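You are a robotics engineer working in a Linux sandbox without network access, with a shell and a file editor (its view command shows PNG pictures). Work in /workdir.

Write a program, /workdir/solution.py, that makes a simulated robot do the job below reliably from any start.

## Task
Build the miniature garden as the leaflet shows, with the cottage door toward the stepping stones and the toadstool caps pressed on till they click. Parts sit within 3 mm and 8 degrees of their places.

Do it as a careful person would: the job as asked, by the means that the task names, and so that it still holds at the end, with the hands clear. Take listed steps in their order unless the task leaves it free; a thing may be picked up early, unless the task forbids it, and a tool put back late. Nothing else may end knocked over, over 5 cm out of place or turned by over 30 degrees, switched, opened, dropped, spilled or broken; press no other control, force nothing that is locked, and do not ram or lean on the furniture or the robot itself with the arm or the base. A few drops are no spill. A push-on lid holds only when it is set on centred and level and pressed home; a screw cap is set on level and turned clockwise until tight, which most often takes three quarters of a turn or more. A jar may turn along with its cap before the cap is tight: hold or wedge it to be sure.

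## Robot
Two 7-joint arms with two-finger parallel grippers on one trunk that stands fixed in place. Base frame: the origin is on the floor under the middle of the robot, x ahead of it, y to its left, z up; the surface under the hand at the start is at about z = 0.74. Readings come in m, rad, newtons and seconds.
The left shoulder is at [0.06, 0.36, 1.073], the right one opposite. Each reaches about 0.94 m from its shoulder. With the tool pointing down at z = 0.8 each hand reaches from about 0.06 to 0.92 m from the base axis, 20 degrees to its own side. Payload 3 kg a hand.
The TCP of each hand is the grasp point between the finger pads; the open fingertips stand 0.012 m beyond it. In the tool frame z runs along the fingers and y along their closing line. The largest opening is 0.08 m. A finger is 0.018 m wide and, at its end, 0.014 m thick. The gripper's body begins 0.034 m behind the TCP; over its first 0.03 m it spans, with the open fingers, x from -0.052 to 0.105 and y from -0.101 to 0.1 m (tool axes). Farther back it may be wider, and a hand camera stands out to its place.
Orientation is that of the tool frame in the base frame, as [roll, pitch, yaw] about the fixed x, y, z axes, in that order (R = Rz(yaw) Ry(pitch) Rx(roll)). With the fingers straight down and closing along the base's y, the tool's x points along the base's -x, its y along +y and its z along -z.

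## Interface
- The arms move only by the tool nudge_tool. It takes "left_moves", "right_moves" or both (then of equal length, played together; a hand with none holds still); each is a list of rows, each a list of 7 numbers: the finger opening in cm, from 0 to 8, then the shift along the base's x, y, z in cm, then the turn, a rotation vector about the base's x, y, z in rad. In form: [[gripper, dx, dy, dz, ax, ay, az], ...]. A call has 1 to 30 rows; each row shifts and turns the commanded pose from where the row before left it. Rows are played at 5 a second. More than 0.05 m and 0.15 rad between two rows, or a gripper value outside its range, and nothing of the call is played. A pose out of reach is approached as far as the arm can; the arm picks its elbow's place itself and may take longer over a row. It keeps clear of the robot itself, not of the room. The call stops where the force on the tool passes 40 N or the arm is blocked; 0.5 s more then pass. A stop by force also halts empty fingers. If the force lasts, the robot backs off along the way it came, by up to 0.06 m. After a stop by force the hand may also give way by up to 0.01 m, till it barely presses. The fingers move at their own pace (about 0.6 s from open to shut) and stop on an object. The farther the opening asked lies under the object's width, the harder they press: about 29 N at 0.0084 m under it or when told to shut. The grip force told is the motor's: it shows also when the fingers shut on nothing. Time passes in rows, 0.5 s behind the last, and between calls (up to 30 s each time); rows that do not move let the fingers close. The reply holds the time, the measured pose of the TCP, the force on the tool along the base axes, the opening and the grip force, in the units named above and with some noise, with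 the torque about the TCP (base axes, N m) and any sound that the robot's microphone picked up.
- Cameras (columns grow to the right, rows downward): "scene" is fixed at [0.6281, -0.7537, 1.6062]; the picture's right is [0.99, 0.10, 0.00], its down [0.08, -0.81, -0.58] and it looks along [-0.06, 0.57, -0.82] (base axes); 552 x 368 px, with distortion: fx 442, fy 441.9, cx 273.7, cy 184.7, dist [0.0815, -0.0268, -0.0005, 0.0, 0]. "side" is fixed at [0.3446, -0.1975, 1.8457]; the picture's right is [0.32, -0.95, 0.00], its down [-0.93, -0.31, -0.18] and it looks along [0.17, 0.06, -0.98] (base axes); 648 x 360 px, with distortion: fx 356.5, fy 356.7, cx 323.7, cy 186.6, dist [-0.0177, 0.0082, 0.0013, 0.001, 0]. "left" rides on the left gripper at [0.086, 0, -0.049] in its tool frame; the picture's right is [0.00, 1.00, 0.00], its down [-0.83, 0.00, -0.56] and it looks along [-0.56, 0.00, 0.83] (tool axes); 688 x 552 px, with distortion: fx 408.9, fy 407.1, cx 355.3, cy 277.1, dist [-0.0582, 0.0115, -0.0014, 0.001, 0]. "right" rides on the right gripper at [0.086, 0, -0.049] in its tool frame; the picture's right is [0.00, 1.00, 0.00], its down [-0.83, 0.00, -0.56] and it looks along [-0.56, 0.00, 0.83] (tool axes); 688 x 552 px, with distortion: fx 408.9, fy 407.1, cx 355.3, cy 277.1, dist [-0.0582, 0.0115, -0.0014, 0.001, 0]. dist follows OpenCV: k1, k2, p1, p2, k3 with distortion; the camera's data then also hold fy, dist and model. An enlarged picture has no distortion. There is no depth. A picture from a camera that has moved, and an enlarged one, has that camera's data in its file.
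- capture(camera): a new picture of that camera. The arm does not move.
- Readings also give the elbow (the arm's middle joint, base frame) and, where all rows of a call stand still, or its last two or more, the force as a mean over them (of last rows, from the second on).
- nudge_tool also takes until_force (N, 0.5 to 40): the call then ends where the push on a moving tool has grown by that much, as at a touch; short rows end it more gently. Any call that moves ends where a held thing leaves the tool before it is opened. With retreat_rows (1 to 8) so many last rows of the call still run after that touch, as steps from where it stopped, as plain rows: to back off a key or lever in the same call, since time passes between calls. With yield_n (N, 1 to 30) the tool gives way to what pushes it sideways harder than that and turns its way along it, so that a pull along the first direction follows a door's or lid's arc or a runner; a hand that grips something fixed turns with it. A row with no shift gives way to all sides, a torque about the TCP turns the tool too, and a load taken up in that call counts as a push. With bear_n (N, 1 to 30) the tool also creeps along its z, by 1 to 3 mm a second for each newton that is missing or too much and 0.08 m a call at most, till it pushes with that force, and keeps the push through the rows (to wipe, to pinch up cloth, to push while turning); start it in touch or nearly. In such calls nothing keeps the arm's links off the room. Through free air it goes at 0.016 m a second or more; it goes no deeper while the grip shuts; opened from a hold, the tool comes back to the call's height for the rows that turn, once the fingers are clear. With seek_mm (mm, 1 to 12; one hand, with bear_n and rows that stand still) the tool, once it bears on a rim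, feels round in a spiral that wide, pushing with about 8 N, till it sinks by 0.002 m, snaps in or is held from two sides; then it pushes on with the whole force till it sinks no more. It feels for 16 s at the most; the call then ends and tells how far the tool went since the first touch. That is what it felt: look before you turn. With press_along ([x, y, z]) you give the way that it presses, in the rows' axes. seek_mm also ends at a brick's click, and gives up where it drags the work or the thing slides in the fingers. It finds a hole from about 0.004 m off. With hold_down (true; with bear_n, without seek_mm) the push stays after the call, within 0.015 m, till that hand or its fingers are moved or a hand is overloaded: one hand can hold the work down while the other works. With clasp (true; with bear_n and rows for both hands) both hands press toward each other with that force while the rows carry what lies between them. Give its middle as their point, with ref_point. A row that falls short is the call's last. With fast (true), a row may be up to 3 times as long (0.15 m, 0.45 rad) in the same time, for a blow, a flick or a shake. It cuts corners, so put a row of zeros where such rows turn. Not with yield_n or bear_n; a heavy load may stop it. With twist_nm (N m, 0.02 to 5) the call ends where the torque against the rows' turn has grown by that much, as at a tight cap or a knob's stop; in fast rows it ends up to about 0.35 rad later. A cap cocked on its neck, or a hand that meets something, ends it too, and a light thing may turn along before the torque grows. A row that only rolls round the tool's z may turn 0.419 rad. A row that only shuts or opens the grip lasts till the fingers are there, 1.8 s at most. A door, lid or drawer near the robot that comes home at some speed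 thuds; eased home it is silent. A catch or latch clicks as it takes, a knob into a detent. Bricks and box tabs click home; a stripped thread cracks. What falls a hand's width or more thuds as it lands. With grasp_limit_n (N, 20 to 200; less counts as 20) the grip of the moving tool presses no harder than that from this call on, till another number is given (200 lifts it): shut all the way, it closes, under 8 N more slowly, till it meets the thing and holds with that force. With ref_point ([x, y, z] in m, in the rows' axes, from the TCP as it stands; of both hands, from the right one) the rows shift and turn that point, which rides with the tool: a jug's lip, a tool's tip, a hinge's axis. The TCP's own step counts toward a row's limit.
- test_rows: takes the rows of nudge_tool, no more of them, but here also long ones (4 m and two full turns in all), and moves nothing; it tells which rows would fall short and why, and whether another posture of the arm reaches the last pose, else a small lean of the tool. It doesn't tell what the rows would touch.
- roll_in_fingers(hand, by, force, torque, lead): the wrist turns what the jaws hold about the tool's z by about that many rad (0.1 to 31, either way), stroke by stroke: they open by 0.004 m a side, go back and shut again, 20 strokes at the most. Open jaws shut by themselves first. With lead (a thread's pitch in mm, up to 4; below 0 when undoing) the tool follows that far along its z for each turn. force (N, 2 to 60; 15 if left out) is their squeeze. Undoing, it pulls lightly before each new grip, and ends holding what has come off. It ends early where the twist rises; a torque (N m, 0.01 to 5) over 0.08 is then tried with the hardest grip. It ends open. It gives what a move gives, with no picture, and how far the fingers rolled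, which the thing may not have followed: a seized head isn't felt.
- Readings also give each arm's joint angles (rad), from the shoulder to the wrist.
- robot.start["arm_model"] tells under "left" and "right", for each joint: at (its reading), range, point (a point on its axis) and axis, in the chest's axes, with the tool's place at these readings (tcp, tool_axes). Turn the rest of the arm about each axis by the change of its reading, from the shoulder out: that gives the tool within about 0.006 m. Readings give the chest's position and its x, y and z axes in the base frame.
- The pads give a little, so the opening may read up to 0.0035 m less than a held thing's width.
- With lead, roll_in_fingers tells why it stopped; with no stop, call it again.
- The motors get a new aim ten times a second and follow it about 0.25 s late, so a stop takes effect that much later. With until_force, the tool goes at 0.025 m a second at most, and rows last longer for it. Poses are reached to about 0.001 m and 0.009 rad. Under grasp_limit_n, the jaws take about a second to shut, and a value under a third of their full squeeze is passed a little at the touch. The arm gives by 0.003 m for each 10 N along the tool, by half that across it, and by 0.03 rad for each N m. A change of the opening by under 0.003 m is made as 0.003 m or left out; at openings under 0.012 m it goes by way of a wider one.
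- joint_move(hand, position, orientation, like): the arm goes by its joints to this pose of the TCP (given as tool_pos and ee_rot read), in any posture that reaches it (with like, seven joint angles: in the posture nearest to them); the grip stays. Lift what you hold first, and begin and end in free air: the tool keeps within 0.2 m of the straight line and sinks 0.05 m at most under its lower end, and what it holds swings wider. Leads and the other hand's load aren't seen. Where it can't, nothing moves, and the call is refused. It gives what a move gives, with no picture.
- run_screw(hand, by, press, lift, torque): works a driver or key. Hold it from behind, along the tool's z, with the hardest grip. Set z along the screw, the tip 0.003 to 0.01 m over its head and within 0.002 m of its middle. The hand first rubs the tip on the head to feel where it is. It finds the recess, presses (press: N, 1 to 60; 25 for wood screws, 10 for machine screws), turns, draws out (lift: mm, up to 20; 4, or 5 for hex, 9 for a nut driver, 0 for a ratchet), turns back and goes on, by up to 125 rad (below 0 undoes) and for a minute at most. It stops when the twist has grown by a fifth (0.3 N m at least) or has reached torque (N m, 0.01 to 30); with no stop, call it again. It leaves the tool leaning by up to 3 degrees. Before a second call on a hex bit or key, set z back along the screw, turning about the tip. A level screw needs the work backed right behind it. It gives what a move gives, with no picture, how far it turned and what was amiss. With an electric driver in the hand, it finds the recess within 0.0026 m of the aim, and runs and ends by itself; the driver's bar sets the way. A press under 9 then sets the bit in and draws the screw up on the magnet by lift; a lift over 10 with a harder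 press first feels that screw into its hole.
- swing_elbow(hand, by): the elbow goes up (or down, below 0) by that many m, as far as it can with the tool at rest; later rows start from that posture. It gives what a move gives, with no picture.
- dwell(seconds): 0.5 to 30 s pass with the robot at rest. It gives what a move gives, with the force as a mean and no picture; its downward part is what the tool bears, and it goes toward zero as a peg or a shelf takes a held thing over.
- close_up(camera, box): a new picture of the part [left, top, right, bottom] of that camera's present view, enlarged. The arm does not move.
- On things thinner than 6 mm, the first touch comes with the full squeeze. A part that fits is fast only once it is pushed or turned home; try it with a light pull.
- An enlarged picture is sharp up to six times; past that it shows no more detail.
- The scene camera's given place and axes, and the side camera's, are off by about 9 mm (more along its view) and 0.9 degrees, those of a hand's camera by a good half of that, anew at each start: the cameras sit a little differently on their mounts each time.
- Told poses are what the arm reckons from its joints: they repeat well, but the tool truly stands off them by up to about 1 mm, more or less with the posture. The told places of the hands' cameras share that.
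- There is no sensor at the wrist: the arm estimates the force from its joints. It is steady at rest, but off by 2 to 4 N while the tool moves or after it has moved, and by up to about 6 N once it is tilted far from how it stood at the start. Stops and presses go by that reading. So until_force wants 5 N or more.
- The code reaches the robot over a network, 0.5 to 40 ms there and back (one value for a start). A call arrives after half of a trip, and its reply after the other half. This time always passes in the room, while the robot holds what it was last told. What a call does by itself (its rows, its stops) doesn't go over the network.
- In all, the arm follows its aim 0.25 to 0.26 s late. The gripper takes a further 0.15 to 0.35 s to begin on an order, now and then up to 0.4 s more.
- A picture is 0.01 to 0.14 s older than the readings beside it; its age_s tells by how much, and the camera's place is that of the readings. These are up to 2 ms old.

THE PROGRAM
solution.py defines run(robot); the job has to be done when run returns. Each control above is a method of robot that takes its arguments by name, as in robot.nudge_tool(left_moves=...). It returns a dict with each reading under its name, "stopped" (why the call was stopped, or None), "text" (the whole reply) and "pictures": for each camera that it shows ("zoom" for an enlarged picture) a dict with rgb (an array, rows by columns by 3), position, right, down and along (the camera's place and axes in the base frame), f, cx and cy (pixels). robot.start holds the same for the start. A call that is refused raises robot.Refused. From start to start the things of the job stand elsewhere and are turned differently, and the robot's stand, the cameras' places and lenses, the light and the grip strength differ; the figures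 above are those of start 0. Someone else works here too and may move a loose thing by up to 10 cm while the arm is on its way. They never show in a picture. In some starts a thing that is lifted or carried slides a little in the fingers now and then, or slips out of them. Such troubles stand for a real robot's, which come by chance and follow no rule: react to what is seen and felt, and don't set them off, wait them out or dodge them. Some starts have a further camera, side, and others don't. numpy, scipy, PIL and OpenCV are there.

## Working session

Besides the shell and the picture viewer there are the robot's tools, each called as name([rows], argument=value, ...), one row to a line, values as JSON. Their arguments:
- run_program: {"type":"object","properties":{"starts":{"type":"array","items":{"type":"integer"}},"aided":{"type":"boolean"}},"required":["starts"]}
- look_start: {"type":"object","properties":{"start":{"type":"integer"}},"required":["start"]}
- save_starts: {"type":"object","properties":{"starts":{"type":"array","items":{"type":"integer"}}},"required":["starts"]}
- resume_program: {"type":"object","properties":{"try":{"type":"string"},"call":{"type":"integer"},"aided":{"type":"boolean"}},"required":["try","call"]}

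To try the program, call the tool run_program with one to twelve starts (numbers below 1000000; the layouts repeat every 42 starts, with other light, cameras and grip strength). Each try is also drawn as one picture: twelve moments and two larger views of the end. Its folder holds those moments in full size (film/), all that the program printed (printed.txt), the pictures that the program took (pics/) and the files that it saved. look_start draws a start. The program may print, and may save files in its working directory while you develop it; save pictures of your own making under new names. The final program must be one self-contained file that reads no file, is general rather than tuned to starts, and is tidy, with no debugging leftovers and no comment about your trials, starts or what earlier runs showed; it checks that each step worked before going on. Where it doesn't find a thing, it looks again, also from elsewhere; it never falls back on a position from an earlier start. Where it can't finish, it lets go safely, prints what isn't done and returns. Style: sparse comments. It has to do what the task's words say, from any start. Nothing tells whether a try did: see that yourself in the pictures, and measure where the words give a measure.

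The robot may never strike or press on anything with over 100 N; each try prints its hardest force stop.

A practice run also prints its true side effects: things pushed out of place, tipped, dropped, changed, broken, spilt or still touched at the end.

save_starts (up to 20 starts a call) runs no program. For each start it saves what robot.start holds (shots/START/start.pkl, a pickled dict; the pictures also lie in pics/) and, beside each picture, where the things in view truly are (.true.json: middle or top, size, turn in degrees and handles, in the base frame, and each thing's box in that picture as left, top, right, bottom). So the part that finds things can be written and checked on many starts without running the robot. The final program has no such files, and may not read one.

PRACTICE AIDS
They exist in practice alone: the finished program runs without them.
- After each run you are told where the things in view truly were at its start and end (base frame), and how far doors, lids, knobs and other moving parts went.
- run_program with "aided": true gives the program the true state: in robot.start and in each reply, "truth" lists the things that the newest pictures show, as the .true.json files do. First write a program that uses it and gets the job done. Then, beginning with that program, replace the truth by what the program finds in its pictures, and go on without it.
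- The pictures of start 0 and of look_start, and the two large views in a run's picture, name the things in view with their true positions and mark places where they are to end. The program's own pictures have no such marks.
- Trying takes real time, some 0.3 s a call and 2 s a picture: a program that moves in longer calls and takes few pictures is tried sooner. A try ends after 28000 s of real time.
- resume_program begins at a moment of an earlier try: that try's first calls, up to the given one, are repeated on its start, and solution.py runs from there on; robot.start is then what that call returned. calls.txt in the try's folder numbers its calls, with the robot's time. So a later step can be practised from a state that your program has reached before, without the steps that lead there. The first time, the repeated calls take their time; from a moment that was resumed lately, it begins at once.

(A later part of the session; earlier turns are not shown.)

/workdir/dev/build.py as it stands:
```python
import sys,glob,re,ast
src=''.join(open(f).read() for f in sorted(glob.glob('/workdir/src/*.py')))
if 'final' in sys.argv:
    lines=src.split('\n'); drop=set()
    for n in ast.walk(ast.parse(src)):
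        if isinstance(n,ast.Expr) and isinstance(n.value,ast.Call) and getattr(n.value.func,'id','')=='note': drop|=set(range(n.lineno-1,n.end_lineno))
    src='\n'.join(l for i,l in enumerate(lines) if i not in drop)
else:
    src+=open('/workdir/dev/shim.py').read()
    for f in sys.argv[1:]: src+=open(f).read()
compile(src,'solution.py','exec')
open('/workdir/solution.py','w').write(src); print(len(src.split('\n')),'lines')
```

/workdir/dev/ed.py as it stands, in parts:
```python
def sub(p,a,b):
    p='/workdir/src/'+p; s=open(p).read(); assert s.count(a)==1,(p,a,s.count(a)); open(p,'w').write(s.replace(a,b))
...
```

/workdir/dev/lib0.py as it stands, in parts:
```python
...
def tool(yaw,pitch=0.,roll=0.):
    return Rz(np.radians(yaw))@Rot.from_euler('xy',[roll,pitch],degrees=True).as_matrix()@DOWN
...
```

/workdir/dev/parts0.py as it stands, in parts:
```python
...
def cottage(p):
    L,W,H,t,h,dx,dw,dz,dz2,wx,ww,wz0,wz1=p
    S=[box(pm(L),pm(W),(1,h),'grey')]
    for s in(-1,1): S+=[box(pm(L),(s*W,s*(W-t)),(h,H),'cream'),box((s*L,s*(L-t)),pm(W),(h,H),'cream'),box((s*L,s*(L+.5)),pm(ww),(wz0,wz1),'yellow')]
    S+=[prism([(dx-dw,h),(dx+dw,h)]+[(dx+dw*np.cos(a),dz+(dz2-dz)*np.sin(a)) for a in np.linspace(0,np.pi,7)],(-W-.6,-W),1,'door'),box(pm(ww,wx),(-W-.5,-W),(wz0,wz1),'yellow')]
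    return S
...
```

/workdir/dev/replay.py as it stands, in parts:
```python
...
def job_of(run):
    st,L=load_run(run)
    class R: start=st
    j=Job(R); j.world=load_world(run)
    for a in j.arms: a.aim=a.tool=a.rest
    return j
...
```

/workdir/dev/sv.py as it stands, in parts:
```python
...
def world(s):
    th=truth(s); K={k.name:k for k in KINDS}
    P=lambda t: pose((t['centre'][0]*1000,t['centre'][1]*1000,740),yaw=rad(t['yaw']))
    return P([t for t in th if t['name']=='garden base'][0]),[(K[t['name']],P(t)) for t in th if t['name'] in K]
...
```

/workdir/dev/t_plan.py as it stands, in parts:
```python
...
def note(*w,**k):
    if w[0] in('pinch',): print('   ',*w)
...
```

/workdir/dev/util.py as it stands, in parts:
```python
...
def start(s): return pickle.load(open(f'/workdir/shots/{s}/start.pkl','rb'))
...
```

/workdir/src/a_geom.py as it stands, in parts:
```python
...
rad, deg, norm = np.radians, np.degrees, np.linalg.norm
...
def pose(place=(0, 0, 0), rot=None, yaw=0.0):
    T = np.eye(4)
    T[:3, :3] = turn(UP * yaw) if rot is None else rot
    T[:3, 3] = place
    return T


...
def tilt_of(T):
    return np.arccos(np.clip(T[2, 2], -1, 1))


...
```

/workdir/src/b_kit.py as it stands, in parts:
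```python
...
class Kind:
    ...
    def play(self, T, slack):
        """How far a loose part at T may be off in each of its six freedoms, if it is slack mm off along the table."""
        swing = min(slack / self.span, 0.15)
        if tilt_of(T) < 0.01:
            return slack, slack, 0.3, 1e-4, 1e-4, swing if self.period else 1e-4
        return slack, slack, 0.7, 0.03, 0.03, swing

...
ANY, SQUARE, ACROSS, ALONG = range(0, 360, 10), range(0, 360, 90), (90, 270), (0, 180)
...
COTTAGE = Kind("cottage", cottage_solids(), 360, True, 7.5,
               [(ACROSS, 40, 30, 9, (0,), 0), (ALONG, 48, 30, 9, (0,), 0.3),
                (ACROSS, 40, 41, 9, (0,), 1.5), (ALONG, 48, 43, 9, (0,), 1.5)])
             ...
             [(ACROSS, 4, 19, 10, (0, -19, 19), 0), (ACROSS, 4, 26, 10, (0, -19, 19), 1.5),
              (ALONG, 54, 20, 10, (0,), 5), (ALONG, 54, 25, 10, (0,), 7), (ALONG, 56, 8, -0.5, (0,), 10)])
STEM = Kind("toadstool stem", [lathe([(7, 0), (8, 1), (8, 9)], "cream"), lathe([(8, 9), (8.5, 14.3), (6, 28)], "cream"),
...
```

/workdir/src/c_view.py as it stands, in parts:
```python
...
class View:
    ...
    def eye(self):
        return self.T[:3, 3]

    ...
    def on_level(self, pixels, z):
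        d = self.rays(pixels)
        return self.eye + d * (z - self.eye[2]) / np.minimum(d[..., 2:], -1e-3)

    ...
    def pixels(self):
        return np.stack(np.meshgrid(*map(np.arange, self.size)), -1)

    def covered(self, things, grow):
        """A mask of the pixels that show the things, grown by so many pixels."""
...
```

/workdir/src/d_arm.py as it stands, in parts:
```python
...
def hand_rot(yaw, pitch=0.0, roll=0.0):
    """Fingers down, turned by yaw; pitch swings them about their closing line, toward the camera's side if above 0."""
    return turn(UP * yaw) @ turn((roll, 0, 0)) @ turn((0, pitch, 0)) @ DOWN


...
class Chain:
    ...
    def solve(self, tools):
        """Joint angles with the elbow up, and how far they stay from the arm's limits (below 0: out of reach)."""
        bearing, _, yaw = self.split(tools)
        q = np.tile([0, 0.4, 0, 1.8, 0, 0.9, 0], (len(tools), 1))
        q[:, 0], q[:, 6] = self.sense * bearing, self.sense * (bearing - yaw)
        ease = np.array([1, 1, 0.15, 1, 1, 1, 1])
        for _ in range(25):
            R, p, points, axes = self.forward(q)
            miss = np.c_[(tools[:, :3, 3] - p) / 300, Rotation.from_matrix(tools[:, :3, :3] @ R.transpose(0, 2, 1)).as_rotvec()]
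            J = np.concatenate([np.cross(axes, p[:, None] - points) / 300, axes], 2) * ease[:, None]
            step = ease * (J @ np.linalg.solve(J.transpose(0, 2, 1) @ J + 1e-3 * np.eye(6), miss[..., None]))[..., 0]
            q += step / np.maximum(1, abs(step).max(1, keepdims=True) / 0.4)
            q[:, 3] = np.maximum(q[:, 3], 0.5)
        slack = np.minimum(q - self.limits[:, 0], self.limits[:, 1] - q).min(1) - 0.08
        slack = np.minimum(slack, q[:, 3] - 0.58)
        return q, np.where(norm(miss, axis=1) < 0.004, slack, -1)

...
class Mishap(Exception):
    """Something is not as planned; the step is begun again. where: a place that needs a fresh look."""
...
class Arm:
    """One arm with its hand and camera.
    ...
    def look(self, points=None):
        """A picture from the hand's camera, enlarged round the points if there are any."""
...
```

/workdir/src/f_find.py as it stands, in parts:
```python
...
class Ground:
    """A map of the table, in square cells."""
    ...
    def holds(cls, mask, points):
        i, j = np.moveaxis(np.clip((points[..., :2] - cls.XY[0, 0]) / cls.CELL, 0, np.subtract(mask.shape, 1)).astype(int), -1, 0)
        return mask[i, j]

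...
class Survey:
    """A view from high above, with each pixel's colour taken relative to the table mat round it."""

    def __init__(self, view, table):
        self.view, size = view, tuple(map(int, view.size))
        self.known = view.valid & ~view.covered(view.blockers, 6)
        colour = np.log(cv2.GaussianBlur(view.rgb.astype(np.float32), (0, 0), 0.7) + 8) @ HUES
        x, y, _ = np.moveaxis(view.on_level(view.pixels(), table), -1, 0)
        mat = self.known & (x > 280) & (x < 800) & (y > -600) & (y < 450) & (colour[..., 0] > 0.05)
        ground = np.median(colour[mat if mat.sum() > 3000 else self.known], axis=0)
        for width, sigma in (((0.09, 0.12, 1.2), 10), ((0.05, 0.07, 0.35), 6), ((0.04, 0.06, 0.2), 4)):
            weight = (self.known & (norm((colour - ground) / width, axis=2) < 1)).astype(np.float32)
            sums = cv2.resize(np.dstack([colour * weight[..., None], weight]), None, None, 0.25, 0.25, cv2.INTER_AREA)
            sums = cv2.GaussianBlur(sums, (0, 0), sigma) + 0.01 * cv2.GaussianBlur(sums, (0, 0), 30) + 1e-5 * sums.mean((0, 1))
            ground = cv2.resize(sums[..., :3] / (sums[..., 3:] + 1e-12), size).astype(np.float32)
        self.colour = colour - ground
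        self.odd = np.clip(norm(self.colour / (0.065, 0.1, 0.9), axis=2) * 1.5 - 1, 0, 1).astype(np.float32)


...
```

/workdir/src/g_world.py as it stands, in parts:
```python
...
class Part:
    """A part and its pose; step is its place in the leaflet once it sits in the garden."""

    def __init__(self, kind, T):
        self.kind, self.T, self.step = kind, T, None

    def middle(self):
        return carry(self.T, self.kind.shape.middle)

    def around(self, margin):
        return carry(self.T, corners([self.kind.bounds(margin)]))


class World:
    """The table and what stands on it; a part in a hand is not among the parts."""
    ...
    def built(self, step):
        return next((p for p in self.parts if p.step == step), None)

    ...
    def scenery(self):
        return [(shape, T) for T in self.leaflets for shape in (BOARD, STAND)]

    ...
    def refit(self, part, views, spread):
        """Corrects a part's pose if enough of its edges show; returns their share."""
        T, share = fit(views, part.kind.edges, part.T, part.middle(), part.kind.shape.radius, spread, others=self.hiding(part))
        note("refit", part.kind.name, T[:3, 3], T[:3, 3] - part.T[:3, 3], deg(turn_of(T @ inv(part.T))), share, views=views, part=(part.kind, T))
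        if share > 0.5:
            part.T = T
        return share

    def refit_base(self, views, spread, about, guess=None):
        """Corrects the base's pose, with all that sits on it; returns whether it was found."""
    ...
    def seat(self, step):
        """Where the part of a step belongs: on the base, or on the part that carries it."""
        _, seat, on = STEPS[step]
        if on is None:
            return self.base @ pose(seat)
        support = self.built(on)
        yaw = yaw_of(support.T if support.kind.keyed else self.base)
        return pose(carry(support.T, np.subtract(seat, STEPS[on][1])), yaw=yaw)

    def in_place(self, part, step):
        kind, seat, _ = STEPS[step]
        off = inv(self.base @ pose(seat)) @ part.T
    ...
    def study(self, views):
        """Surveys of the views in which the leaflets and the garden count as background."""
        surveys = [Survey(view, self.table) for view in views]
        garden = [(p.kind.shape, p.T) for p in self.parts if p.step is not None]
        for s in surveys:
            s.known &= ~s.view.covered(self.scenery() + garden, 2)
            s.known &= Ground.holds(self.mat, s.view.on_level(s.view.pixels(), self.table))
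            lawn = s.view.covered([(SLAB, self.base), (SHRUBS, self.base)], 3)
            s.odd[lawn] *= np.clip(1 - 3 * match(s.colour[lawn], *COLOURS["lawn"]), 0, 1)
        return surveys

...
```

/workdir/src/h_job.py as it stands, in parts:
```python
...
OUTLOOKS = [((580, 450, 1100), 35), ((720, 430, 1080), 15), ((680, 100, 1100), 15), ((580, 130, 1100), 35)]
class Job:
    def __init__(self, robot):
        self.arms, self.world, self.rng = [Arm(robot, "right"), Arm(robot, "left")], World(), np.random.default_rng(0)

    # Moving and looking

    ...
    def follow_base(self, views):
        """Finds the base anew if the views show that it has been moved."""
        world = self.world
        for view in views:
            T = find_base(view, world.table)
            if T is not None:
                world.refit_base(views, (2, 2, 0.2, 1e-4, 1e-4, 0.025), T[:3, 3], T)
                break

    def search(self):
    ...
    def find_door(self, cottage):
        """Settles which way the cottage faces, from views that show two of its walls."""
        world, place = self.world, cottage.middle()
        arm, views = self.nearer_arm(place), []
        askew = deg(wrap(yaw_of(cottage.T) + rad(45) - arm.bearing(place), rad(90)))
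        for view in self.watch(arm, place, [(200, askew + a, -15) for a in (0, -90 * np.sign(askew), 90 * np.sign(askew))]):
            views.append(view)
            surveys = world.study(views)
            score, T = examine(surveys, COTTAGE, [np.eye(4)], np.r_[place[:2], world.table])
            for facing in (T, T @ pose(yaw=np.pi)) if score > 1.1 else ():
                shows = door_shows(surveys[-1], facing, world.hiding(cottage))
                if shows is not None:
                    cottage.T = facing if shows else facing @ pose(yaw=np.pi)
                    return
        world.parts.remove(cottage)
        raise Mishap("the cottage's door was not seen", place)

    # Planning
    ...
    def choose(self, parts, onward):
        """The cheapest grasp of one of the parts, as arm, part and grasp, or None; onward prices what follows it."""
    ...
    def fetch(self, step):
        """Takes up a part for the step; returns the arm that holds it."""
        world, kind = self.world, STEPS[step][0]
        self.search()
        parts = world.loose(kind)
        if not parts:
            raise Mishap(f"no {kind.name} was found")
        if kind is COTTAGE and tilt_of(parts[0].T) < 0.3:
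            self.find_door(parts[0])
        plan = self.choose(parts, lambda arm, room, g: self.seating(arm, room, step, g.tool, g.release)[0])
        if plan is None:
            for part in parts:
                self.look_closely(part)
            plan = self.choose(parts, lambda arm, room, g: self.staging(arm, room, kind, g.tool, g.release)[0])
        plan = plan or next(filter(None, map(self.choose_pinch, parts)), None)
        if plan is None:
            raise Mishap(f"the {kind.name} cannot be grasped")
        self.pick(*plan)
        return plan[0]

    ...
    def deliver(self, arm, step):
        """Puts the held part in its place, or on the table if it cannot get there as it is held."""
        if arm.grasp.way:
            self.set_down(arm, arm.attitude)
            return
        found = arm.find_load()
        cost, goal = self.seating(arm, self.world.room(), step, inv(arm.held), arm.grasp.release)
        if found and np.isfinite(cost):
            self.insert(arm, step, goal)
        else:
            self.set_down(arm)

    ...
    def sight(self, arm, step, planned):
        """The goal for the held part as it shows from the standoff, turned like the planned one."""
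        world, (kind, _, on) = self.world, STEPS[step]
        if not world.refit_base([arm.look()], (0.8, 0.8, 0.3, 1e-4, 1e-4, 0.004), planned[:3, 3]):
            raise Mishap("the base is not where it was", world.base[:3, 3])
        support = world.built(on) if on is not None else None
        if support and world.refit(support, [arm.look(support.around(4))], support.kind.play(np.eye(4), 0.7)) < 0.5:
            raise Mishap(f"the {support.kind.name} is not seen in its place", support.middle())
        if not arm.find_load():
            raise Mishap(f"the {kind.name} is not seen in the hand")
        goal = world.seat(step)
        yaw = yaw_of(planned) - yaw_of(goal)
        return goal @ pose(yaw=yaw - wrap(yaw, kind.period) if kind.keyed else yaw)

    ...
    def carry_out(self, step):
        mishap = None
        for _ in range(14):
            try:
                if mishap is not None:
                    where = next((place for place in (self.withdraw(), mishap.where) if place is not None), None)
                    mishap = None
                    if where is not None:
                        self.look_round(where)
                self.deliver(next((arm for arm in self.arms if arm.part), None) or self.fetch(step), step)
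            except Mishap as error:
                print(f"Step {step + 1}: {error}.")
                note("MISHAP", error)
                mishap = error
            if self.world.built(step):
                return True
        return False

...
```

View /tmp/m.png

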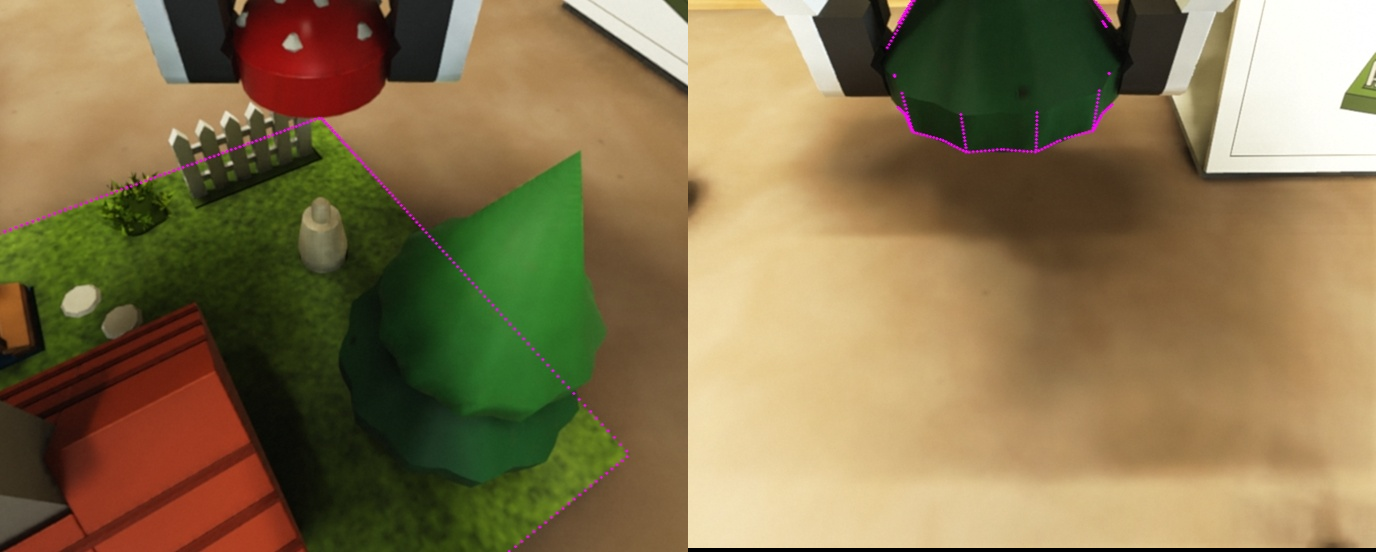

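```bash
cd /workdir/dev; python3 - <<'E'
from ed import *
sub('d_arm.py','''        slack = np.minimum(slack, q[:, 3] - 0.58)
''','''        slack = np.min([slack, q[:, 3] - 0.58, 2 * (q[:, 5] * np.cos(q[:, 4]) - 0.12)], axis=0)
''')
sub('d_arm.py','''"""Joint angles with the elbow up, and how far they stay from the arm's limits (below 0: out of reach)."""''',
'''"""Joint angles with the elbow up, and how far they stay from the limits and from a straight elbow or wrist."""''')
sub('f_find.py','''    def __init__(self, view, table):
        self.view, size = view, tuple(map(int, view.size))
        self.known = view.valid & ~view.covered(view.blockers, 6)
''','''    def __init__(self, view, table, usable=None):
        self.view, size = view, tuple(map(int, view.size))
        self.known = view.valid & ~view.covered(view.blockers, 6) & (True if usable is None else usable)
''')
sub('f_find.py','''        mat = self.known & (x > 280) & (x < 800) & (y > -600) & (y < 450) & (colour[..., 0] > 0.05)
        ground = np.median(colour[mat if mat.sum() > 3000 else self.known], axis=0)
''','''        mat = self.known & ((x > 280) & (x < 800) & (y > -600) & (y < 450) | (usable is not None)) & (colour[..., 0] > 0.05)
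        ground = np.median(colour[mat if mat.sum() > 3000 else view.valid], axis=0)
''')
sub('g_world.py','''        surveys = [Survey(view, self.table) for view in views]
        garden = [(p.kind.shape, p.T) for p in self.parts if p.step is not None]
        for s in surveys:
            s.known &= ~s.view.covered(self.scenery() + garden, 2)
            s.known &= Ground.holds(self.mat, s.view.on_level(s.view.pixels(), self.table))
''','''        behind = self.scenery() + [(p.kind.shape, p.T) for p in self.parts if p.step is not None]
        surveys = [Survey(v, self.table, Ground.holds(self.mat, v.on_level(v.pixels(), self.table)) & ~v.covered(behind, 2))
                   for v in views]
        for s in surveys:
''')
sub('g_world.py','''    """A part and its pose; step is its place in the leaflet once it sits in the garden."""

    def __init__(self, kind, T):
        self.kind, self.T, self.step = kind, T, None
''','''    """A part and its pose; step: its place in the leaflet once it sits in the garden; sure: its front is known."""

    def __init__(self, kind, T):
        self.kind, self.T, self.step, self.sure = kind, T, None, kind is not COTTAGE
''')
sub('h_job.py','''                    cottage.T = facing if shows else facing @ pose(yaw=np.pi)
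                    return
        world.parts.remove(cottage)
        raise Mishap("the cottage's door was not seen", place)
''','''                    cottage.T, cottage.sure = facing if shows else facing @ pose(yaw=np.pi), True
                    return
''')
sub('h_job.py','''        if kind is COTTAGE and tilt_of(parts[0].T) < 0.3:
            self.find_door(parts[0])
        plan = self.choose(parts, lambda''','''        if not parts[0].sure and tilt_of(parts[0].T) < 0.3:
            self.find_door(parts[0])
        plan = self.choose([p for p in parts if p.sure], lambda''')
sub('h_job.py','''        if found and np.isfinite(cost):''','''        if found and arm.part.sure and np.isfinite(cost):''')
sub('h_job.py','''        if not world.refit_base([arm.look()], (0.8, 0.8, 0.3, 1e-4, 1e-4, 0.004), planned[:3, 3]):
            raise Mishap("the base is not where it was", world.base[:3, 3])
        support = world.built(on) if on is not None else None
        if support and world.refit(support, [arm.look(support.around(4))], support.kind.play(np.eye(4), 0.7)) < 0.5:
            raise Mishap(f"the {support.kind.name} is not seen in its place", support.middle())
''','''        if on is None:
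            seen = world.refit_base([arm.look()], (0.8, 0.8, 0.3, 1e-4, 1e-4, 0.004), planned[:3, 3])
        else:
            support = world.built(on)
            seen = world.refit(support, [arm.look(support.around(4))], support.kind.play(np.eye(4), 0.7)) > 0.5
        if not seen and not self.inspected:
            raise Mishap(f"the {kind.name}'s seat is not where it was", world.base[:3, 3])
''')
sub('h_job.py','''            if T is not None:
                world.refit_base(views, (2, 2, 0.2, 1e-4, 1e-4, 0.025), T[:3, 3], T)
                break
''','''            if T is not None:
                self.inspected = world.refit_base(views, (2, 2, 0.2, 1e-4, 1e-4, 0.025), T[:3, 3], T)
                break
''')
sub('h_job.py','''World(), np.random.default_rng(0)
''','''World(), np.random.default_rng(0)
        self.inspected = False
''')
sub('h_job.py','''        mishap = None
        for _ in range(14):''','''        mishap, self.inspected = None, False
        for _ in range(14):''')
sub('b_kit.py','''(ALONG, 54, 20, 10, (0,), 5), (ALONG, 54, 25, 10, (0,), 7)''','''(ALONG, 54, 20, 10, (0,), 3), (ALONG, 54, 25, 10, (0,), 5)''')
E
cat > t_out.py <<'E'
from replay import *
j=job_of('012_start3')
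for arm in j.arms:
  for shift,yaw in (((0, 0, 0), 0), ((-40, -60, 20), 30), ((20, 40, 20), -30),((20, 40, 20), 25), ((-40, -30, 0), -25)):
    G=np.array([pose(np.add(place, shift) * (1, arm.sign, 1), hand_rot(-arm.sign * rad(yaw), rad(pitch))) for place,pitch in OUTLOOKS])
    q,s=arm.chain.solve(G); print(arm.side,s,q[:,4],q[:,5])
E
python3 t_out.py
(python3 t_plan.py 012_start0 012_start1 012_start3 012_start5 012_start6 012_start7 011_start2 > /tmp/p1.txt 2>&1 &
python3 t_plan.py 012_start12 012_start14 012_start15 012_start16 012_start17 012_start18 011_start13 > /tmp/p2.txt 2>&1 ; wait); cat /tmp/p1.txt /tmp/p2.txt | grep -v total | cut -c1-110
```

```text
right [0.94 0.62 0.52 0.76] [-0.08 -0.03  0.09  0.2 ] [1.9  1.64 1.69 1.93]
right [1.18 0.89 0.5  0.68] [-0.27 -0.12 -0.    0.01] [1.8  1.54 1.75 2.02]
right [0.75 0.36 0.56 0.89] [0.14 0.09 0.19 0.39] [1.98 1.76 1.64 1.79]
right [0.89 0.43 0.36 0.61] [-0.32 -0.14 -0.03 -0.05] [1.86 1.7  1.8  2.05]
right [1.16 0.9  0.81 1.1 ] [0.14 0.09 0.19 0.41] [1.82 1.52 1.51 1.68]
left [0.94 0.62 0.52 0.76] [-0.08 -0.03  0.09  0.2 ] [1.9  1.64 1.69 1.93]
left [1.18 0.89 0.5  0.68] [-0.27 -0.12 -0.    0.01] [1.8  1.54 1.75 2.03]
left [0.75 0.36 0.56 0.89] [0.14 0.09 0.19 0.39] [1.98 1.76 1.64 1.79]
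left [0.89 0.43 0.36 0.61] [-0.32 -0.14 -0.03 -0.05] [1.86 1.7  1.8  2.05]
left [1.16 0.9  0.81 1.1 ] [0.14 0.09 0.19 0.41] [1.82 1.52 1.51 1.68]
012_start0 [1212, 3838, 463, 83, 441, 593, 200, 125, 865, 86, 128, 132, 228] 1010.0
   9 picket fence P [ 909. -340.] ('right', None) 4.8
012_start1 [1174, 4834, 262, 63, 353, 621, 189, 77, 822, 74, 79, 130, 213] 1010.0
   11 toadstool stem NONE [ 950. -371.] None 4.6
012_start3 [] 1061.0
012_start5 [] 1061.0
   8 picket fence D [ 553. -297.] ('right', (4, 19, 50, 19, 90)) 2.8
   9 picket fence D [ 469. -242.] ('right', (4, 19, 40, 19, 90)) 2.1
012_start6 [1222, 3989, 569, 81, 435, 625, 215, 110, 869, 75, 127, 130, 234] 1010.0
   13 toadstool cap D [ 905. -319.] ('right', (32, 10.5, 40, 0, 0)) 0.4
012_start7 [997, 326, 3067, 62, 465, 830, 267, 111, 956, 121, 215, 231, 429] 1061.0
   1 cottage P [938. 273.] ('left', None) 4.9
   11 toadstool stem P [ 928. -299.] ('right', None) 6.1
011_start2 [] 1010.0
012_start12 [1457, 334, 1315, 99, 504, 948, 310, 131, 1165, 228, 260, 299, 552] 1112.0
   1 cottage P [936. 355.] ('left', None) 4.8
   9 picket fence S [ 947. -318.] ('right', (4, 19, 30, 19, 90)) 0.6
012_start14 [1302, 1889, 514, 80, 482, 883, 250, 118, 1098, 117, 130, 148, 394, 440] 1010.0
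012_start15 [1277, 511, 2038, 65, 486, 862, 257, 173, 1117, 119, 133, 160, 363, 208] 1010.0
   7 footbridge S [ 871. -247.] ('right', (26, 21, -20, 0, 90)) 0.4
012_start16 [] 1061.0
012_start17 [] 1013.0
   8 picket fence D [ 703. -273.] ('right', (4, 19, 50, 19, 90)) 2.3
012_start18 [968, 337, 3888, 82, 460, 749, 214, 126, 913, 77, 210, 256, 230, 1376] 1061.0
   7 footbridge S [ 804. -159.] ('right', (66, 9, 0, 0, 0)) 0.4
011_start13 [] 1013.0
   9 picket fence D [ 680. -277.] ('right', (4, 19, 40, 19, 90)) 0.8
```

```bash
cd /workdir/dev; cat > x_drop.py <<'E'

# forced drops, to exercise the recovery
_play, _dropped, _drng = Arm.play, set(), [None]


def _dropping(self, poses, grip=None, **options):
    if _drng[0] is None:
        _drng[0] = np.random.default_rng(int(abs(self.robot.start["pictures"]["scene"]["position"][0]) * 1e4) + SEED)
    if self.part is not None and len(poses) > 8 and not options and not self.trail and _STEP[0] not in _dropped:
        _dropped.add(_STEP[0])
        if _drng[0].random() < PDROP:
            k = int(_drng[0].integers(0, len(poses) - 5))
            _play(self, poses[:k]) if k else None
            z = self.tool[2, 3]
            _play(self, poses[k:k + 4], min(self.opening + 14, 80))
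            _play(self, [self.aim] * 5, 0)
            th = self.robot.capture(camera="scene")["truth"]
            th = th["things"] if isinstance(th, dict) else th
            note("DROP", self.part.kind.name, self.tool[:3, 3], z, [(np.array(t["centre"]) * 1000, t["tilt"]) for t in th if t["name"] == self.part.kind.name])
            return "the held thing left the tool"
    return _play(self, poses, grip, **options)


Arm.play = _dropping
_STEP, _carry = [0], Job.carry_out


def _carry_out(self, step):
    _STEP[0] = step
    return _carry(self, step)


Job.carry_out = _carry_out
SEED, PDROP = 0, 0.5
E
cd ..; python3 dev/build.py dev/x_drop.py
```

```text
1948 lines
```

run_program(starts=[2,3,5,7,12,13], aided=true)

```text
start 2: the program ran to its end; ended at 865 s after 317 calls; force stops 0; side effects: none; picture: runs/014_start2/film.png
truly, at the start (base frame, m): garden base middle [0.661, -0.161, 0.752], turned -174.0 degrees; cottage middle [0.705, 0.039, 0.766], turned -58.0 degrees; footbridge middle [0.591, -0.363, 0.758], turned 141.0 degrees; picket fence middle [0.702, -0.371, 0.758], turned -2.0 degrees; picket fence middle [0.448, -0.06, 0.758], turned 115.0 degrees; fir trunk middle [0.524, 0.071, 0.774], turned -107.0 degrees; toadstool stem middle [0.496, -0.487, 0.757], turned -31.0 degrees; toadstool stem middle [0.504, -0.429, 0.757], turned -140.0 degrees; lamp post middle [0.772, 0.164, 0.773], turned -120.0 degrees; cottage roof middle [0.701, 0.213, 0.755], turned -100.0 degrees; chimney middle [0.689, 0.101, 0.759], turned 122.0 degrees; lower fir tier middle [0.507, 0.13, 0.752], turned 86.0 degrees; fir top middle [0.343, 0.137, 0.761], turned 87.0 degrees; toadstool cap middle [0.7, -0.565, 0.749], turned 147.0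 degrees; toadstool cap middle [0.676, -0.48, 0.749], turned 40.0 degrees; spout middle [0.56, 0.345, 0.754], turned -90.0 degrees
truly, at the end (base frame, m): garden base middle [0.661, -0.161, 0.752], turned -174.0 degrees; cottage middle [0.685, -0.198, 0.776], turned -173.0 degrees; footbridge middle [0.591, -0.363, 0.758], turned 141.0 degrees; picket fence middle [0.702, -0.371, 0.758], turned -2.0 degrees; picket fence middle [0.448, -0.06, 0.758], turned 115.0 degrees; fir trunk middle [0.759, -0.195, 0.784], turned -13.0 degrees; toadstool stem middle [0.496, -0.487, 0.757], turned -31.0 degrees; toadstool stem middle [0.504, -0.429, 0.757], turned -140.0 degrees; lamp post middle [0.772, 0.164, 0.773], turned -120.0 degrees; cottage roof middle [0.701, 0.213, 0.755], turned -100.0 degrees; chimney middle [0.689, 0.101, 0.759], turned 122.0 degrees; lower fir tier middle [0.677, -0.098, 0.773], turned 68.0 degrees; fir top middle [0.343, 0.137, 0.761], turned 87.0 degrees; toadstool cap middle [0.7, -0.565, 0.749], turned 147.0 degrees; toadstool cap middle [0.676, -0.48, 0.749], turned 40.0 degrees; middle slate middle [0.623, 0.55, 0.745], turned -90.0 degrees
Step 1: the right arm was stopped: the held thing left the tool.
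Step 2: the right arm was stopped: the held thing left the tool.
Step 3: the right arm was stopped: the held thing left the tool.
Step 3: the lower fir tier is not where it was.
Step 3: the lower fir tier is not where it was.
Step 3: the lower fir tier is not where it was.
Step 3: the lower fir tier is not where it was.
Step 3: the lower fir tier is not where it was.
Step 3: the lower fir tier is not where it was.
Step 3: the lower fir tier is not where it was.
Step 3: the lower fir tier is not where it was.
Step 3: the lower fir tier is not where it was.
Step 3: the lower fir tier is not where it was.
Step 3: the lower fir tier is not where it was.
Step 3: the lower fir tier is not where it was.
Step 3: the lower fir tier is not where it was.
Not done: lower fir tier, cottage roof, fir top, chimney, lamp post, footbridge, picket fence, picket fence, toadstool stem, toadstool stem, toadstool cap, toadstool cap
VERDICT ['lower fir tier [128.  23.   7.]', 'cottage roof [412.  55.  74.]', 'fir top [533.  64.   0.]'] 12 [0.95 0.   1.  ]
real time 1402 cpu 349

start 3: the program ran to its end; ended at 896 s after 428 calls; force stops 0; side effects: none; picture: runs/014_start3/film.png
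truly, at the start (base frame, m): garden base middle [0.517, -0.08, 0.752], turned -2.0 degrees; cottage middle [0.651, 0.157, 0.766], turned 57.0 degrees; footbridge middle [0.757, -0.266, 0.758], turned -117.0 degrees; picket fence middle [0.407, -0.286, 0.758], turned 90.0 degrees; picket fence middle [0.732, -0.153, 0.758], turned 160.0 degrees; fir trunk middle [0.818, -0.078, 0.774], turned -65.0 degrees; toadstool stem middle [0.844, -0.501, 0.757], turned -23.0 degrees; toadstool stem middle [0.516, -0.283, 0.757], turned 150.0 degrees; lamp post middle [0.807, 0.142, 0.773], turned -121.0 degrees; cottage roof middle [0.484, 0.183, 0.755], turned 16.0 degrees; chimney middle [0.762, 0.022, 0.759], turned -51.0 degrees; lower fir tier middle [0.648, -0.236, 0.752], turned -28.0 degrees; fir top middle [0.527, 0.059, 0.761], turned 48.0 degrees; toadstool cap middle [0.604, -0.395, 0.749], turned -138.0 degrees; toadstool cap middle [0.791, -0.526, 0.749], turned 163.0 degrees; plant cup middle [0.685, 0.352, 0.773], turned -90.0 degrees
truly, at the end (base frame, m): garden base middle [0.517, -0.08, 0.752], turned -2.0 degrees; cottage middle [0.5, -0.04, 0.776], turned -2.0 degrees; footbridge middle [0.55, -0.121, 0.768], turned -2.0 degrees; picket fence middle [0.426, -0.143, 0.768], turned 178.0 degrees; picket fence middle [0.613, -0.018, 0.768], turned -2.0 degrees; fir trunk middle [0.426, -0.032, 0.784], turned -112.0 degrees; toadstool stem middle [0.425, -0.092, 0.767], turned 42.0 degrees; toadstool stem middle [0.576, -0.06, 0.767], turned 23.0 degrees; lamp post middle [0.62, -0.104, 0.783], turned -92.0 degrees; cottage roof middle [0.5, -0.04, 0.81], turned -2.0 degrees; chimney middle [0.5, -0.039, 0.829], turned -3.0 degrees; lower fir tier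 middle [0.426, -0.032, 0.792], turned -12.0 degrees; fir top middle [0.426, -0.032, 0.825], turned -122.0 degrees; toadstool cap middle [0.576, -0.06, 0.788], turned -87.0 degrees; toadstool cap middle [0.425, -0.092, 0.788], turned -133.0 degrees; largest slate middle [0.59, 0.535, 0.745], turned -90.0 degrees
Step 4: the right arm was stopped: the held thing left the tool.
Step 4: the cottage roof is not where it was.
Step 6: the left arm was stopped: the held thing left the tool.
Step 9: the right arm was stopped: the held thing left the tool.
Step 10: the right arm was stopped: the held thing left the tool.
Step 11: the left arm was stopped: the held thing left the tool.
Step 13: the right arm was stopped: the held thing left the tool.
The garden is built.
VERDICT ok 0 [1.91 0.   1.  ]
real time 1371 cpu 157

start 5: the program ran to its end; ended at 1409 s after 597 calls; force stops 0; side effects: none; picture: runs/014_start5/film.png
truly, at the start (base frame, m): garden base middle [0.655, -0.08, 0.752], turned -90.0 degrees; cottage middle [0.674, 0.168, 0.766], turned -158.0 degrees; footbridge middle [0.728, -0.357, 0.758], turned -33.0 degrees; picket fence middle [0.469, -0.242, 0.758], turned 50.0 degrees; picket fence middle [0.553, -0.297, 0.758], turned 169.0 degrees; fir trunk middle [0.574, 0.121, 0.774], turned -116.0 degrees; toadstool stem middle [0.506, -0.086, 0.757], turned -164.0 degrees; toadstool stem middle [0.772, -0.482, 0.757], turned 30.0 degrees; lamp post middle [0.797, 0.165, 0.773], turned -113.0 degrees; cottage roof middle [0.453, 0.156, 0.755], turned -111.0 degrees; chimney middle [0.512, 0.039, 0.759], turned 43.0 degrees; lower fir tier middle [0.687, 0.319, 0.752], turned 124.0 degrees; fir top middle [0.756, 0.093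, 0.761], turned -104.0 degrees; toadstool cap middle [0.703, -0.28, 0.749], turned -16.0 degrees; toadstool cap middle [0.721, -0.42, 0.749], turned 1.0 degrees; spout middle [0.61, 0.395, 0.754], turned -90.0 degrees
truly, at the end (base frame, m): garden base middle [0.655, -0.08, 0.752], turned -90.0 degrees; cottage middle [0.694, -0.059, 0.776], turned -90.0 degrees; footbridge middle [0.615, -0.115, 0.768], turned 90.0 degrees; picket fence middle [0.589, 0.008, 0.768], turned 90.0 degrees; picket fence middle [0.395, 0.01, 0.745], turned 90.0 degrees; fir trunk middle [0.7, 0.014, 0.784], turned -120.0 degrees; toadstool stem middle [0.506, -0.086, 0.757], turned -164.0 degrees; toadstool stem middle [0.772, -0.482, 0.757], turned 30.0 degrees; lamp post middle [0.635, -0.184, 0.783], turned -90.0 degrees; cottage roof middle [0.694, -0.059, 0.81], turned -90.0 degrees; chimney middle [0.694, -0.059, 0.829], turned 0.0 degrees; lower fir tier middle [0.701, 0.014, 0.792], turned 111.0 degrees; fir top middle [0.7, 0.013, 0.825], turned -180.0 degrees; toadstool cap middle [0.703, -0.28, 0.749], turned -16.0 degrees; toadstool cap middle [0.721, -0.42, 0.749], turned 1.0 degrees; largest slate middle [0.59, 0.585, 0.745], turned -90.0 degrees
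Step 2: the left arm was stopped: the held thing left the tool.
Step 3: the left arm was stopped: the held thing left the tool.
Step 7: the left arm was stopped: the held thing left the tool.
Step 9: the right arm was stopped: the held thing left the tool.
Step 10: the right arm was stopped: the held thing left the tool.
Step 10: the picket fence needs another grasp.
Not done: picket fence, toadstool stem, toadstool stem, toadstool cap, toadstool cap
VERDICT ['picket fence [223.   0.   0.]', 'toadstool stem [166.  10.   0.]', 'toadstool stem [179.  10.   0.]'] 5 [1.41 0.   0.  ]
real time 2083 cpu 377

start 7: the program ran to its end; ended at 702 s after 260 calls; force stops 0; side effects: none; picture: runs/014_start7/film.png
truly, at the start (base frame, m): garden base middle [0.559, -0.055, 0.752], turned 155.0 degrees; cottage middle [0.938, 0.273, 0.766], turned 167.0 degrees; footbridge middle [0.592, -0.26, 0.758], turned 134.0 degrees; picket fence middle [0.737, -0.394, 0.758], turned 123.0 degrees; picket fence middle [0.802, -0.32, 0.758], turned 128.0 degrees; fir trunk middle [0.721, 0.192, 0.774], turned -123.0 degrees; toadstool stem middle [0.928, -0.299, 0.757], turned 161.0 degrees; toadstool stem middle [0.829, -0.38, 0.757], turned -138.0 degrees; lamp post middle [0.654, 0.228, 0.773], turned -103.0 degrees; cottage roof middle [0.617, 0.329, 0.755], turned 85.0 degrees; chimney middle [0.562, 0.357, 0.759], turned 118.0 degrees; lower fir tier middle [0.511, 0.151, 0.752], turned -36.0 degrees; fir top middle [0.458, 0.277, 0.761], turned -110.0 degrees; toadstool cap middle [0.719, -0.468, 0.749], turned -108.0 degrees; toadstool cap middle [0.713, -0.227, 0.749], turned 123.0 degrees; spout middle [0.61, 0.445, 0.754], turned -90.0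 degrees
truly, at the end (base frame, m): garden base middle [0.559, -0.055, 0.752], turned 155.0 degrees; cottage middle [0.559, -0.1, 0.776], turned 155.0 degrees; footbridge middle [0.592, -0.26, 0.758], turned 134.0 degrees; picket fence middle [0.737, -0.394, 0.758], turned 123.0 degrees; picket fence middle [0.802, -0.32, 0.758], turned 128.0 degrees; fir trunk middle [0.624, -0.136, 0.784], turned -153.0 degrees; toadstool stem middle [0.928, -0.299, 0.757], turned 161.0 degrees; toadstool stem middle [0.829, -0.38, 0.757], turned -138.0 degrees; lamp post middle [0.654, 0.228, 0.773], turned -103.0 degrees; cottage roof middle [0.617, 0.329, 0.755], turned 85.0 degrees; chimney middle [0.562, 0.357, 0.759], turned 118.0 degrees; lower fir tier middle [0.542, 0.073, 0.761], turned -40.0 degrees; fir top middle [0.458, 0.277, 0.761], turned -110.0 degrees; toadstool cap middle [0.719, -0.468, 0.749], turned -108.0 degrees; toadstool cap middle [0.713, -0.227, 0.749], turned 123.0 degrees; plant cup middle [0.685, 0.452, 0.773], turned -90.0 degrees
Step 3: the left arm was stopped: the held thing left the tool.
Step 3: the lower fir tier is not where it was.
Step 3: the lower fir tier is not where it was.
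Step 3: the lower fir tier is not where it was.
Step 3: the lower fir tier is not where it was.
Step 3: the lower fir tier is not where it was.
Step 3: the lower fir tier is not where it was.
Step 3: the lower fir tier is not where it was.
Step 3: the lower fir tier is not where it was.
Step 3: the lower fir tier is not where it was.
Step 3: the lower fir tier is not where it was.
Step 3: the lower fir tier is not where it was.
Step 3: the lower fir tier is not where it was.
Step 3: the lower fir tier is not where it was.
Not done: lower fir tier, cottage roof, fir top, chimney, lamp post, footbridge, picket fence, picket fence, toadstool stem, toadstool stem, toadstool cap, toadstool cap
VERDICT ['lower fir tier [224.  42.  22.]', 'cottage roof [432.  55.  70.]', 'fir top [445.  64.   0.]'] 12 [1.27 0.   0.  ]
real time 1172 cpu 298

start 12: the program ran to its end; ended at 1601 s after 707 calls; force stops 0; side effects: none; picture: runs/014_start12/film.png
truly, at the start (base frame, m): garden base middle [0.673, 0.011, 0.752], turned -171.0 degrees; cottage middle [0.936, 0.355, 0.766], turned -135.0 degrees; footbridge middle [0.834, -0.277, 0.758], turned 72.0 degrees; picket fence middle [0.59, -0.312, 0.758], turned -7.0 degrees; picket fence middle [0.947, -0.318, 0.758], turned 170.0 degrees; fir trunk middle [0.835, 0.179, 0.774], turned -119.0 degrees; toadstool stem middle [0.756, 0.188, 0.757], turned -34.0 degrees; toadstool stem middle [0.763, -0.249, 0.757], turned 37.0 degrees; lamp post middle [0.824, 0.294, 0.773], turned -127.0 degrees; cottage roof middle [0.607, 0.167, 0.755], turned 149.0 degrees; chimney middle [0.595, 0.458, 0.759], turned 37.0 degrees; lower fir tier middle [0.754, 0.287, 0.752], turned 71.0 degrees; fir top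 middle [0.677, 0.419, 0.761], turned -20.0 degrees; toadstool cap middle [0.684, -0.209, 0.749], turned -174.0 degrees; toadstool cap middle [0.759, -0.178, 0.749], turned 96.0 degrees; spout middle [0.66, 0.495, 0.754], turned -90.0 degrees
truly, at the end (base frame, m): garden base middle [0.673, 0.011, 0.752], turned -171.0 degrees; cottage middle [0.7, -0.025, 0.776], turned -171.0 degrees; footbridge middle [0.632, 0.045, 0.768], turned 9.0 degrees; picket fence middle [0.75, 0.089, 0.768], turned 9.0 degrees; picket fence middle [0.593, -0.068, 0.768], turned 9.0 degrees; fir trunk middle [0.773, -0.02, 0.784], turned -135.0 degrees; toadstool stem middle [0.62, -0.02, 0.767], turned 119.0 degrees; toadstool stem middle [0.763, 0.04, 0.767], turned 130.0 degrees; lamp post middle [0.568, 0.015, 0.783], turned 98.0 degrees; cottage roof middle [0.699, -0.025, 0.81], turned 9.0 degrees; chimney middle [0.699, -0.024, 0.829], turned 9.0 degrees; lower fir tier middle [0.773, -0.021, 0.792], turned 139.0 degrees; fir top middle [0.773, -0.02, 0.825], turned -122.0 degrees; toadstool cap middle [0.62, -0.02, 0.789], turned -161.0 degrees; toadstool cap middle [0.763, 0.04, 0.789], turned 162.0 degrees; smallest slate middle [0.645, 0.565, 0.745], turned -90.0 degrees
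Step 2: the left arm was stopped: stopped in row 9 (left hand): the held thing left the tool; the commanded pose is now the measured one.
Step 3: the left arm was stopped: the held thing left the tool.
Step 4: the left arm was stopped: the held thing left the tool.
Step 5: the left arm was stopped: the held thing left the tool.
Step 6: the left arm was stopped: the held thing left the tool.
Step 6: the chimney is not where it was.
Step 6: the chimney needs another grasp.
Step 7: the left arm was stopped: the held thing left the tool.
Step 9: the picket fence left the hand.
Step 12: the left arm was stopped: the held thing left the tool.
Step 13: the right arm was stopped: the held thing left the tool.
The garden is built.
VERDICT ok 0 [2.26 1.   1.  ]
real time 2266 cpu 378

start 13: the program ran to its end; ended at 1596 s after 709 calls; force stops 0; side effects: none; picture: runs/014_start13/film.png
truly, at the start (base frame, m): garden base middle [0.426, -0.052, 0.752], turned 36.0 degrees; cottage middle [0.5, 0.162, 0.766], turned 133.0 degrees; footbridge middle [0.545, -0.258, 0.758], turned -50.0 degrees; picket fence middle [0.689, -0.021, 0.758], turned 175.0 degrees; picket fence middle [0.68, -0.277, 0.758], turned -125.0 degrees; fir trunk middle [0.562, 0.159, 0.774], turned -122.0 degrees; toadstool stem middle [0.766, -0.088, 0.757], turned 152.0 degrees; toadstool stem middle [0.488, -0.288, 0.757], turned -7.0 degrees; lamp post middle [0.731, 0.229, 0.773], turned -95.0 degrees; cottage roof middle [0.701, 0.064, 0.755], turned 26.0 degrees; chimney middle [0.763, 0.252, 0.759], turned 8.0 degrees; lower fir tier middle [0.655, 0.274, 0.752], turned 58.0 degrees; fir top middle [0.477, 0.358, 0.761], turned -46.0 degrees; toadstool cap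 middle [0.76, -0.005, 0.749], turned 177.0 degrees; toadstool cap middle [0.636, -0.079, 0.749], turned 93.0 degrees; plant cup middle [0.635, 0.452, 0.773], turned -90.0 degrees
truly, at the end (base frame, m): garden base middle [0.426, -0.052, 0.752], turned 36.0 degrees; cottage middle [0.387, -0.032, 0.776], turned 36.0 degrees; footbridge middle [0.478, -0.064, 0.768], turned -144.0 degrees; picket fence middle [0.395, -0.157, 0.768], turned 36.0 degrees; picket fence middle [0.461, 0.055, 0.768], turned -144.0 degrees; fir trunk middle [0.324, -0.071, 0.784], turned -155.0 degrees; toadstool stem middle [0.361, -0.118, 0.767], turned -107.0 degrees; toadstool stem middle [0.46, 0.0, 0.767], turned -83.0 degrees; lamp post middle [0.527, -0.008, 0.784], turned -143.0 degrees; cottage roof middle [0.387, -0.032, 0.81], turned 36.0 degrees; chimney middle [0.387, -0.032, 0.829], turned 36.0 degrees; lower fir tier middle [0.324, -0.071, 0.792], turned -63.0 degrees; fir top middle [0.323, -0.072, 0.825], turned -34.0 degrees; toadstool cap middle [0.58, 0.066, 0.75], turned -130.0 degrees; toadstool cap middle [0.361, -0.118, 0.788], turned 79.0 degrees; middle slate middle [0.623, 0.65, 0.745], turned -90.0 degrees
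Step 3: the left arm was stopped: the held thing left the tool.
Step 8: the left arm was stopped: the held thing left the tool.
Step 10: the right arm was stopped: the held thing left the tool.
Step 11: the left arm was stopped: the held thing left the tool.
Step 14: the right arm was stopped: the held thing left the tool.
Step 14: the toadstool cap is not where it was.
Not done: toadstool cap
VERDICT ['lamp post [ 5.  1. 11.]', 'toadstool cap [137.  41. 171.]'] 2 [1.4 0.  0. ]
real time 2222 cpu 302
```

```bash
cd /workdir; for s in 2 3 5 7 12 13; do echo S$s; grep DROP runs/014_start$s/notes.txt | sed 's/array//g; s/np.float64//g' | cut -c1-150; done
```

```text
S2
50 DROP fir trunk [ 720.76 -150.07  845.36] 849.46 [(([647., -33., 747.]), 91)]
140 DROP cottage [698.72 -49.59 839.78] 843.18 [(([703., -11., 766.]), 0)]
177 DROP lower fir tier [ 722.85 -149.01  865.75] 852.25 [(([677., -98., 773.]), 7)]
S3
105 DROP cottage roof [493.48  49.09 846.2 ] 829.8 [(([490., 118., 755.]), 0)]
167 DROP chimney [635.72  -7.17 869.57] 846.07 [(([709.,   8., 759.]), 0)]
233 DROP picket fence [ 416.81 -243.85  835.42] 839.42 [(([ 416., -269.,  758.]), 0), (([ 732., -153.,  758.]), 0)]
267 DROP picket fence [651.96 -68.85 832.77] 835.37 [(([ 426., -143.,  768.]), 0), (([ 666., -103.,  758.]), 0)]
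303 DROP toadstool stem [ 516.27 -261.9   870.24] 845.74 [(([ 844., -501.,  757.]), 0), (([ 565., -320.,  748.]), 100)]
382 DROP toadstool cap [ 455.2  -142.7   836.28] 831.58 [(([ 494., -211.,  749.]), 0), (([ 791., -526.,  749.]), 0)]
S5
69 DROP cottage [685.28  61.22 870.14] 869.64 [(([679., 132., 766.]), 0)]
106 DROP lower fir tier [693.09 188.39 845.71] 828.11 [(([689., 283., 752.]), 0)]
195 DROP lamp post [501.35 144.5  869.86] 870.16 [(([479., 199., 773.]), 0)]
251 DROP picket fence [ 581.65 -234.03  869.85] 869.95 [(([ 469., -242.,  758.]), 0), (([ 567., -253.,  745.]), 98)]
289 DROP picket fence [486.42 -88.23 813.97] 819.67 [(([589.,   8., 768.]), 0), (([ 508., -143.,  745.]), 98)]
S7
116 DROP lower fir tier [569.66   1.5  850.46] 832.76 [(([542.,  73., 761.]), 22)]
S12
159 DROP lower fir tier [755.4  155.86 846.66] 829.26 [(([751., 227., 752.]), 0)]
197 DROP cottage roof [630.83 115.66 835.77] 829.27 [(([623., 141., 755.]), 0)]
233 DROP fir top [728.83 173.41 852.8 ] 844.8 [(([651., 190., 751.]), 119)]
292 DROP chimney [696.11  -1.84 895.57] 884.87 [(([655.,  53., 761.]), 103)]
399 DROP lamp post [726.9  186.45 855.58] 859.28 [(([780., 199., 748.]), 91)]
599 DROP toadstool stem [624.48  80.21 869.89] 870.29 [(([687., 289., 749.]), 88), (([763.,  40., 767.]), 0)]
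659 DROP toadstool cap [ 694.79 -161.23  930.35] 900.25 [(([ 660., -216.,  749.]), 0), (([ 759., -178.,  749.]), 0)]
S13
84 DROP lower fir tier [485.79  95.49 848.87] 837.87 [(([526., 144., 752.]), 0)]
187 DROP footbridge [ 503.37 -126.92  836.76] 836.76 [(([ 518., -162.,  758.]), 0)]
245 DROP picket fence [536.2  -66.71 869.79] 869.29 [(([ 395., -157.,  768.]), 0), (([ 574., -110.,  758.]), 0)]
285 DROP toadstool stem [ 403.31 -187.49  833.14] 833.04 [(([766., -88., 757.]), 0), (([ 394., -291.,  748.]), 100)]
393 DROP toadstool cap [460.63   0.54 860.3 ] 869.4 [(([497.,  -1., 768.]), 171), (([ 361., -118.,  788.]), 0)]
```

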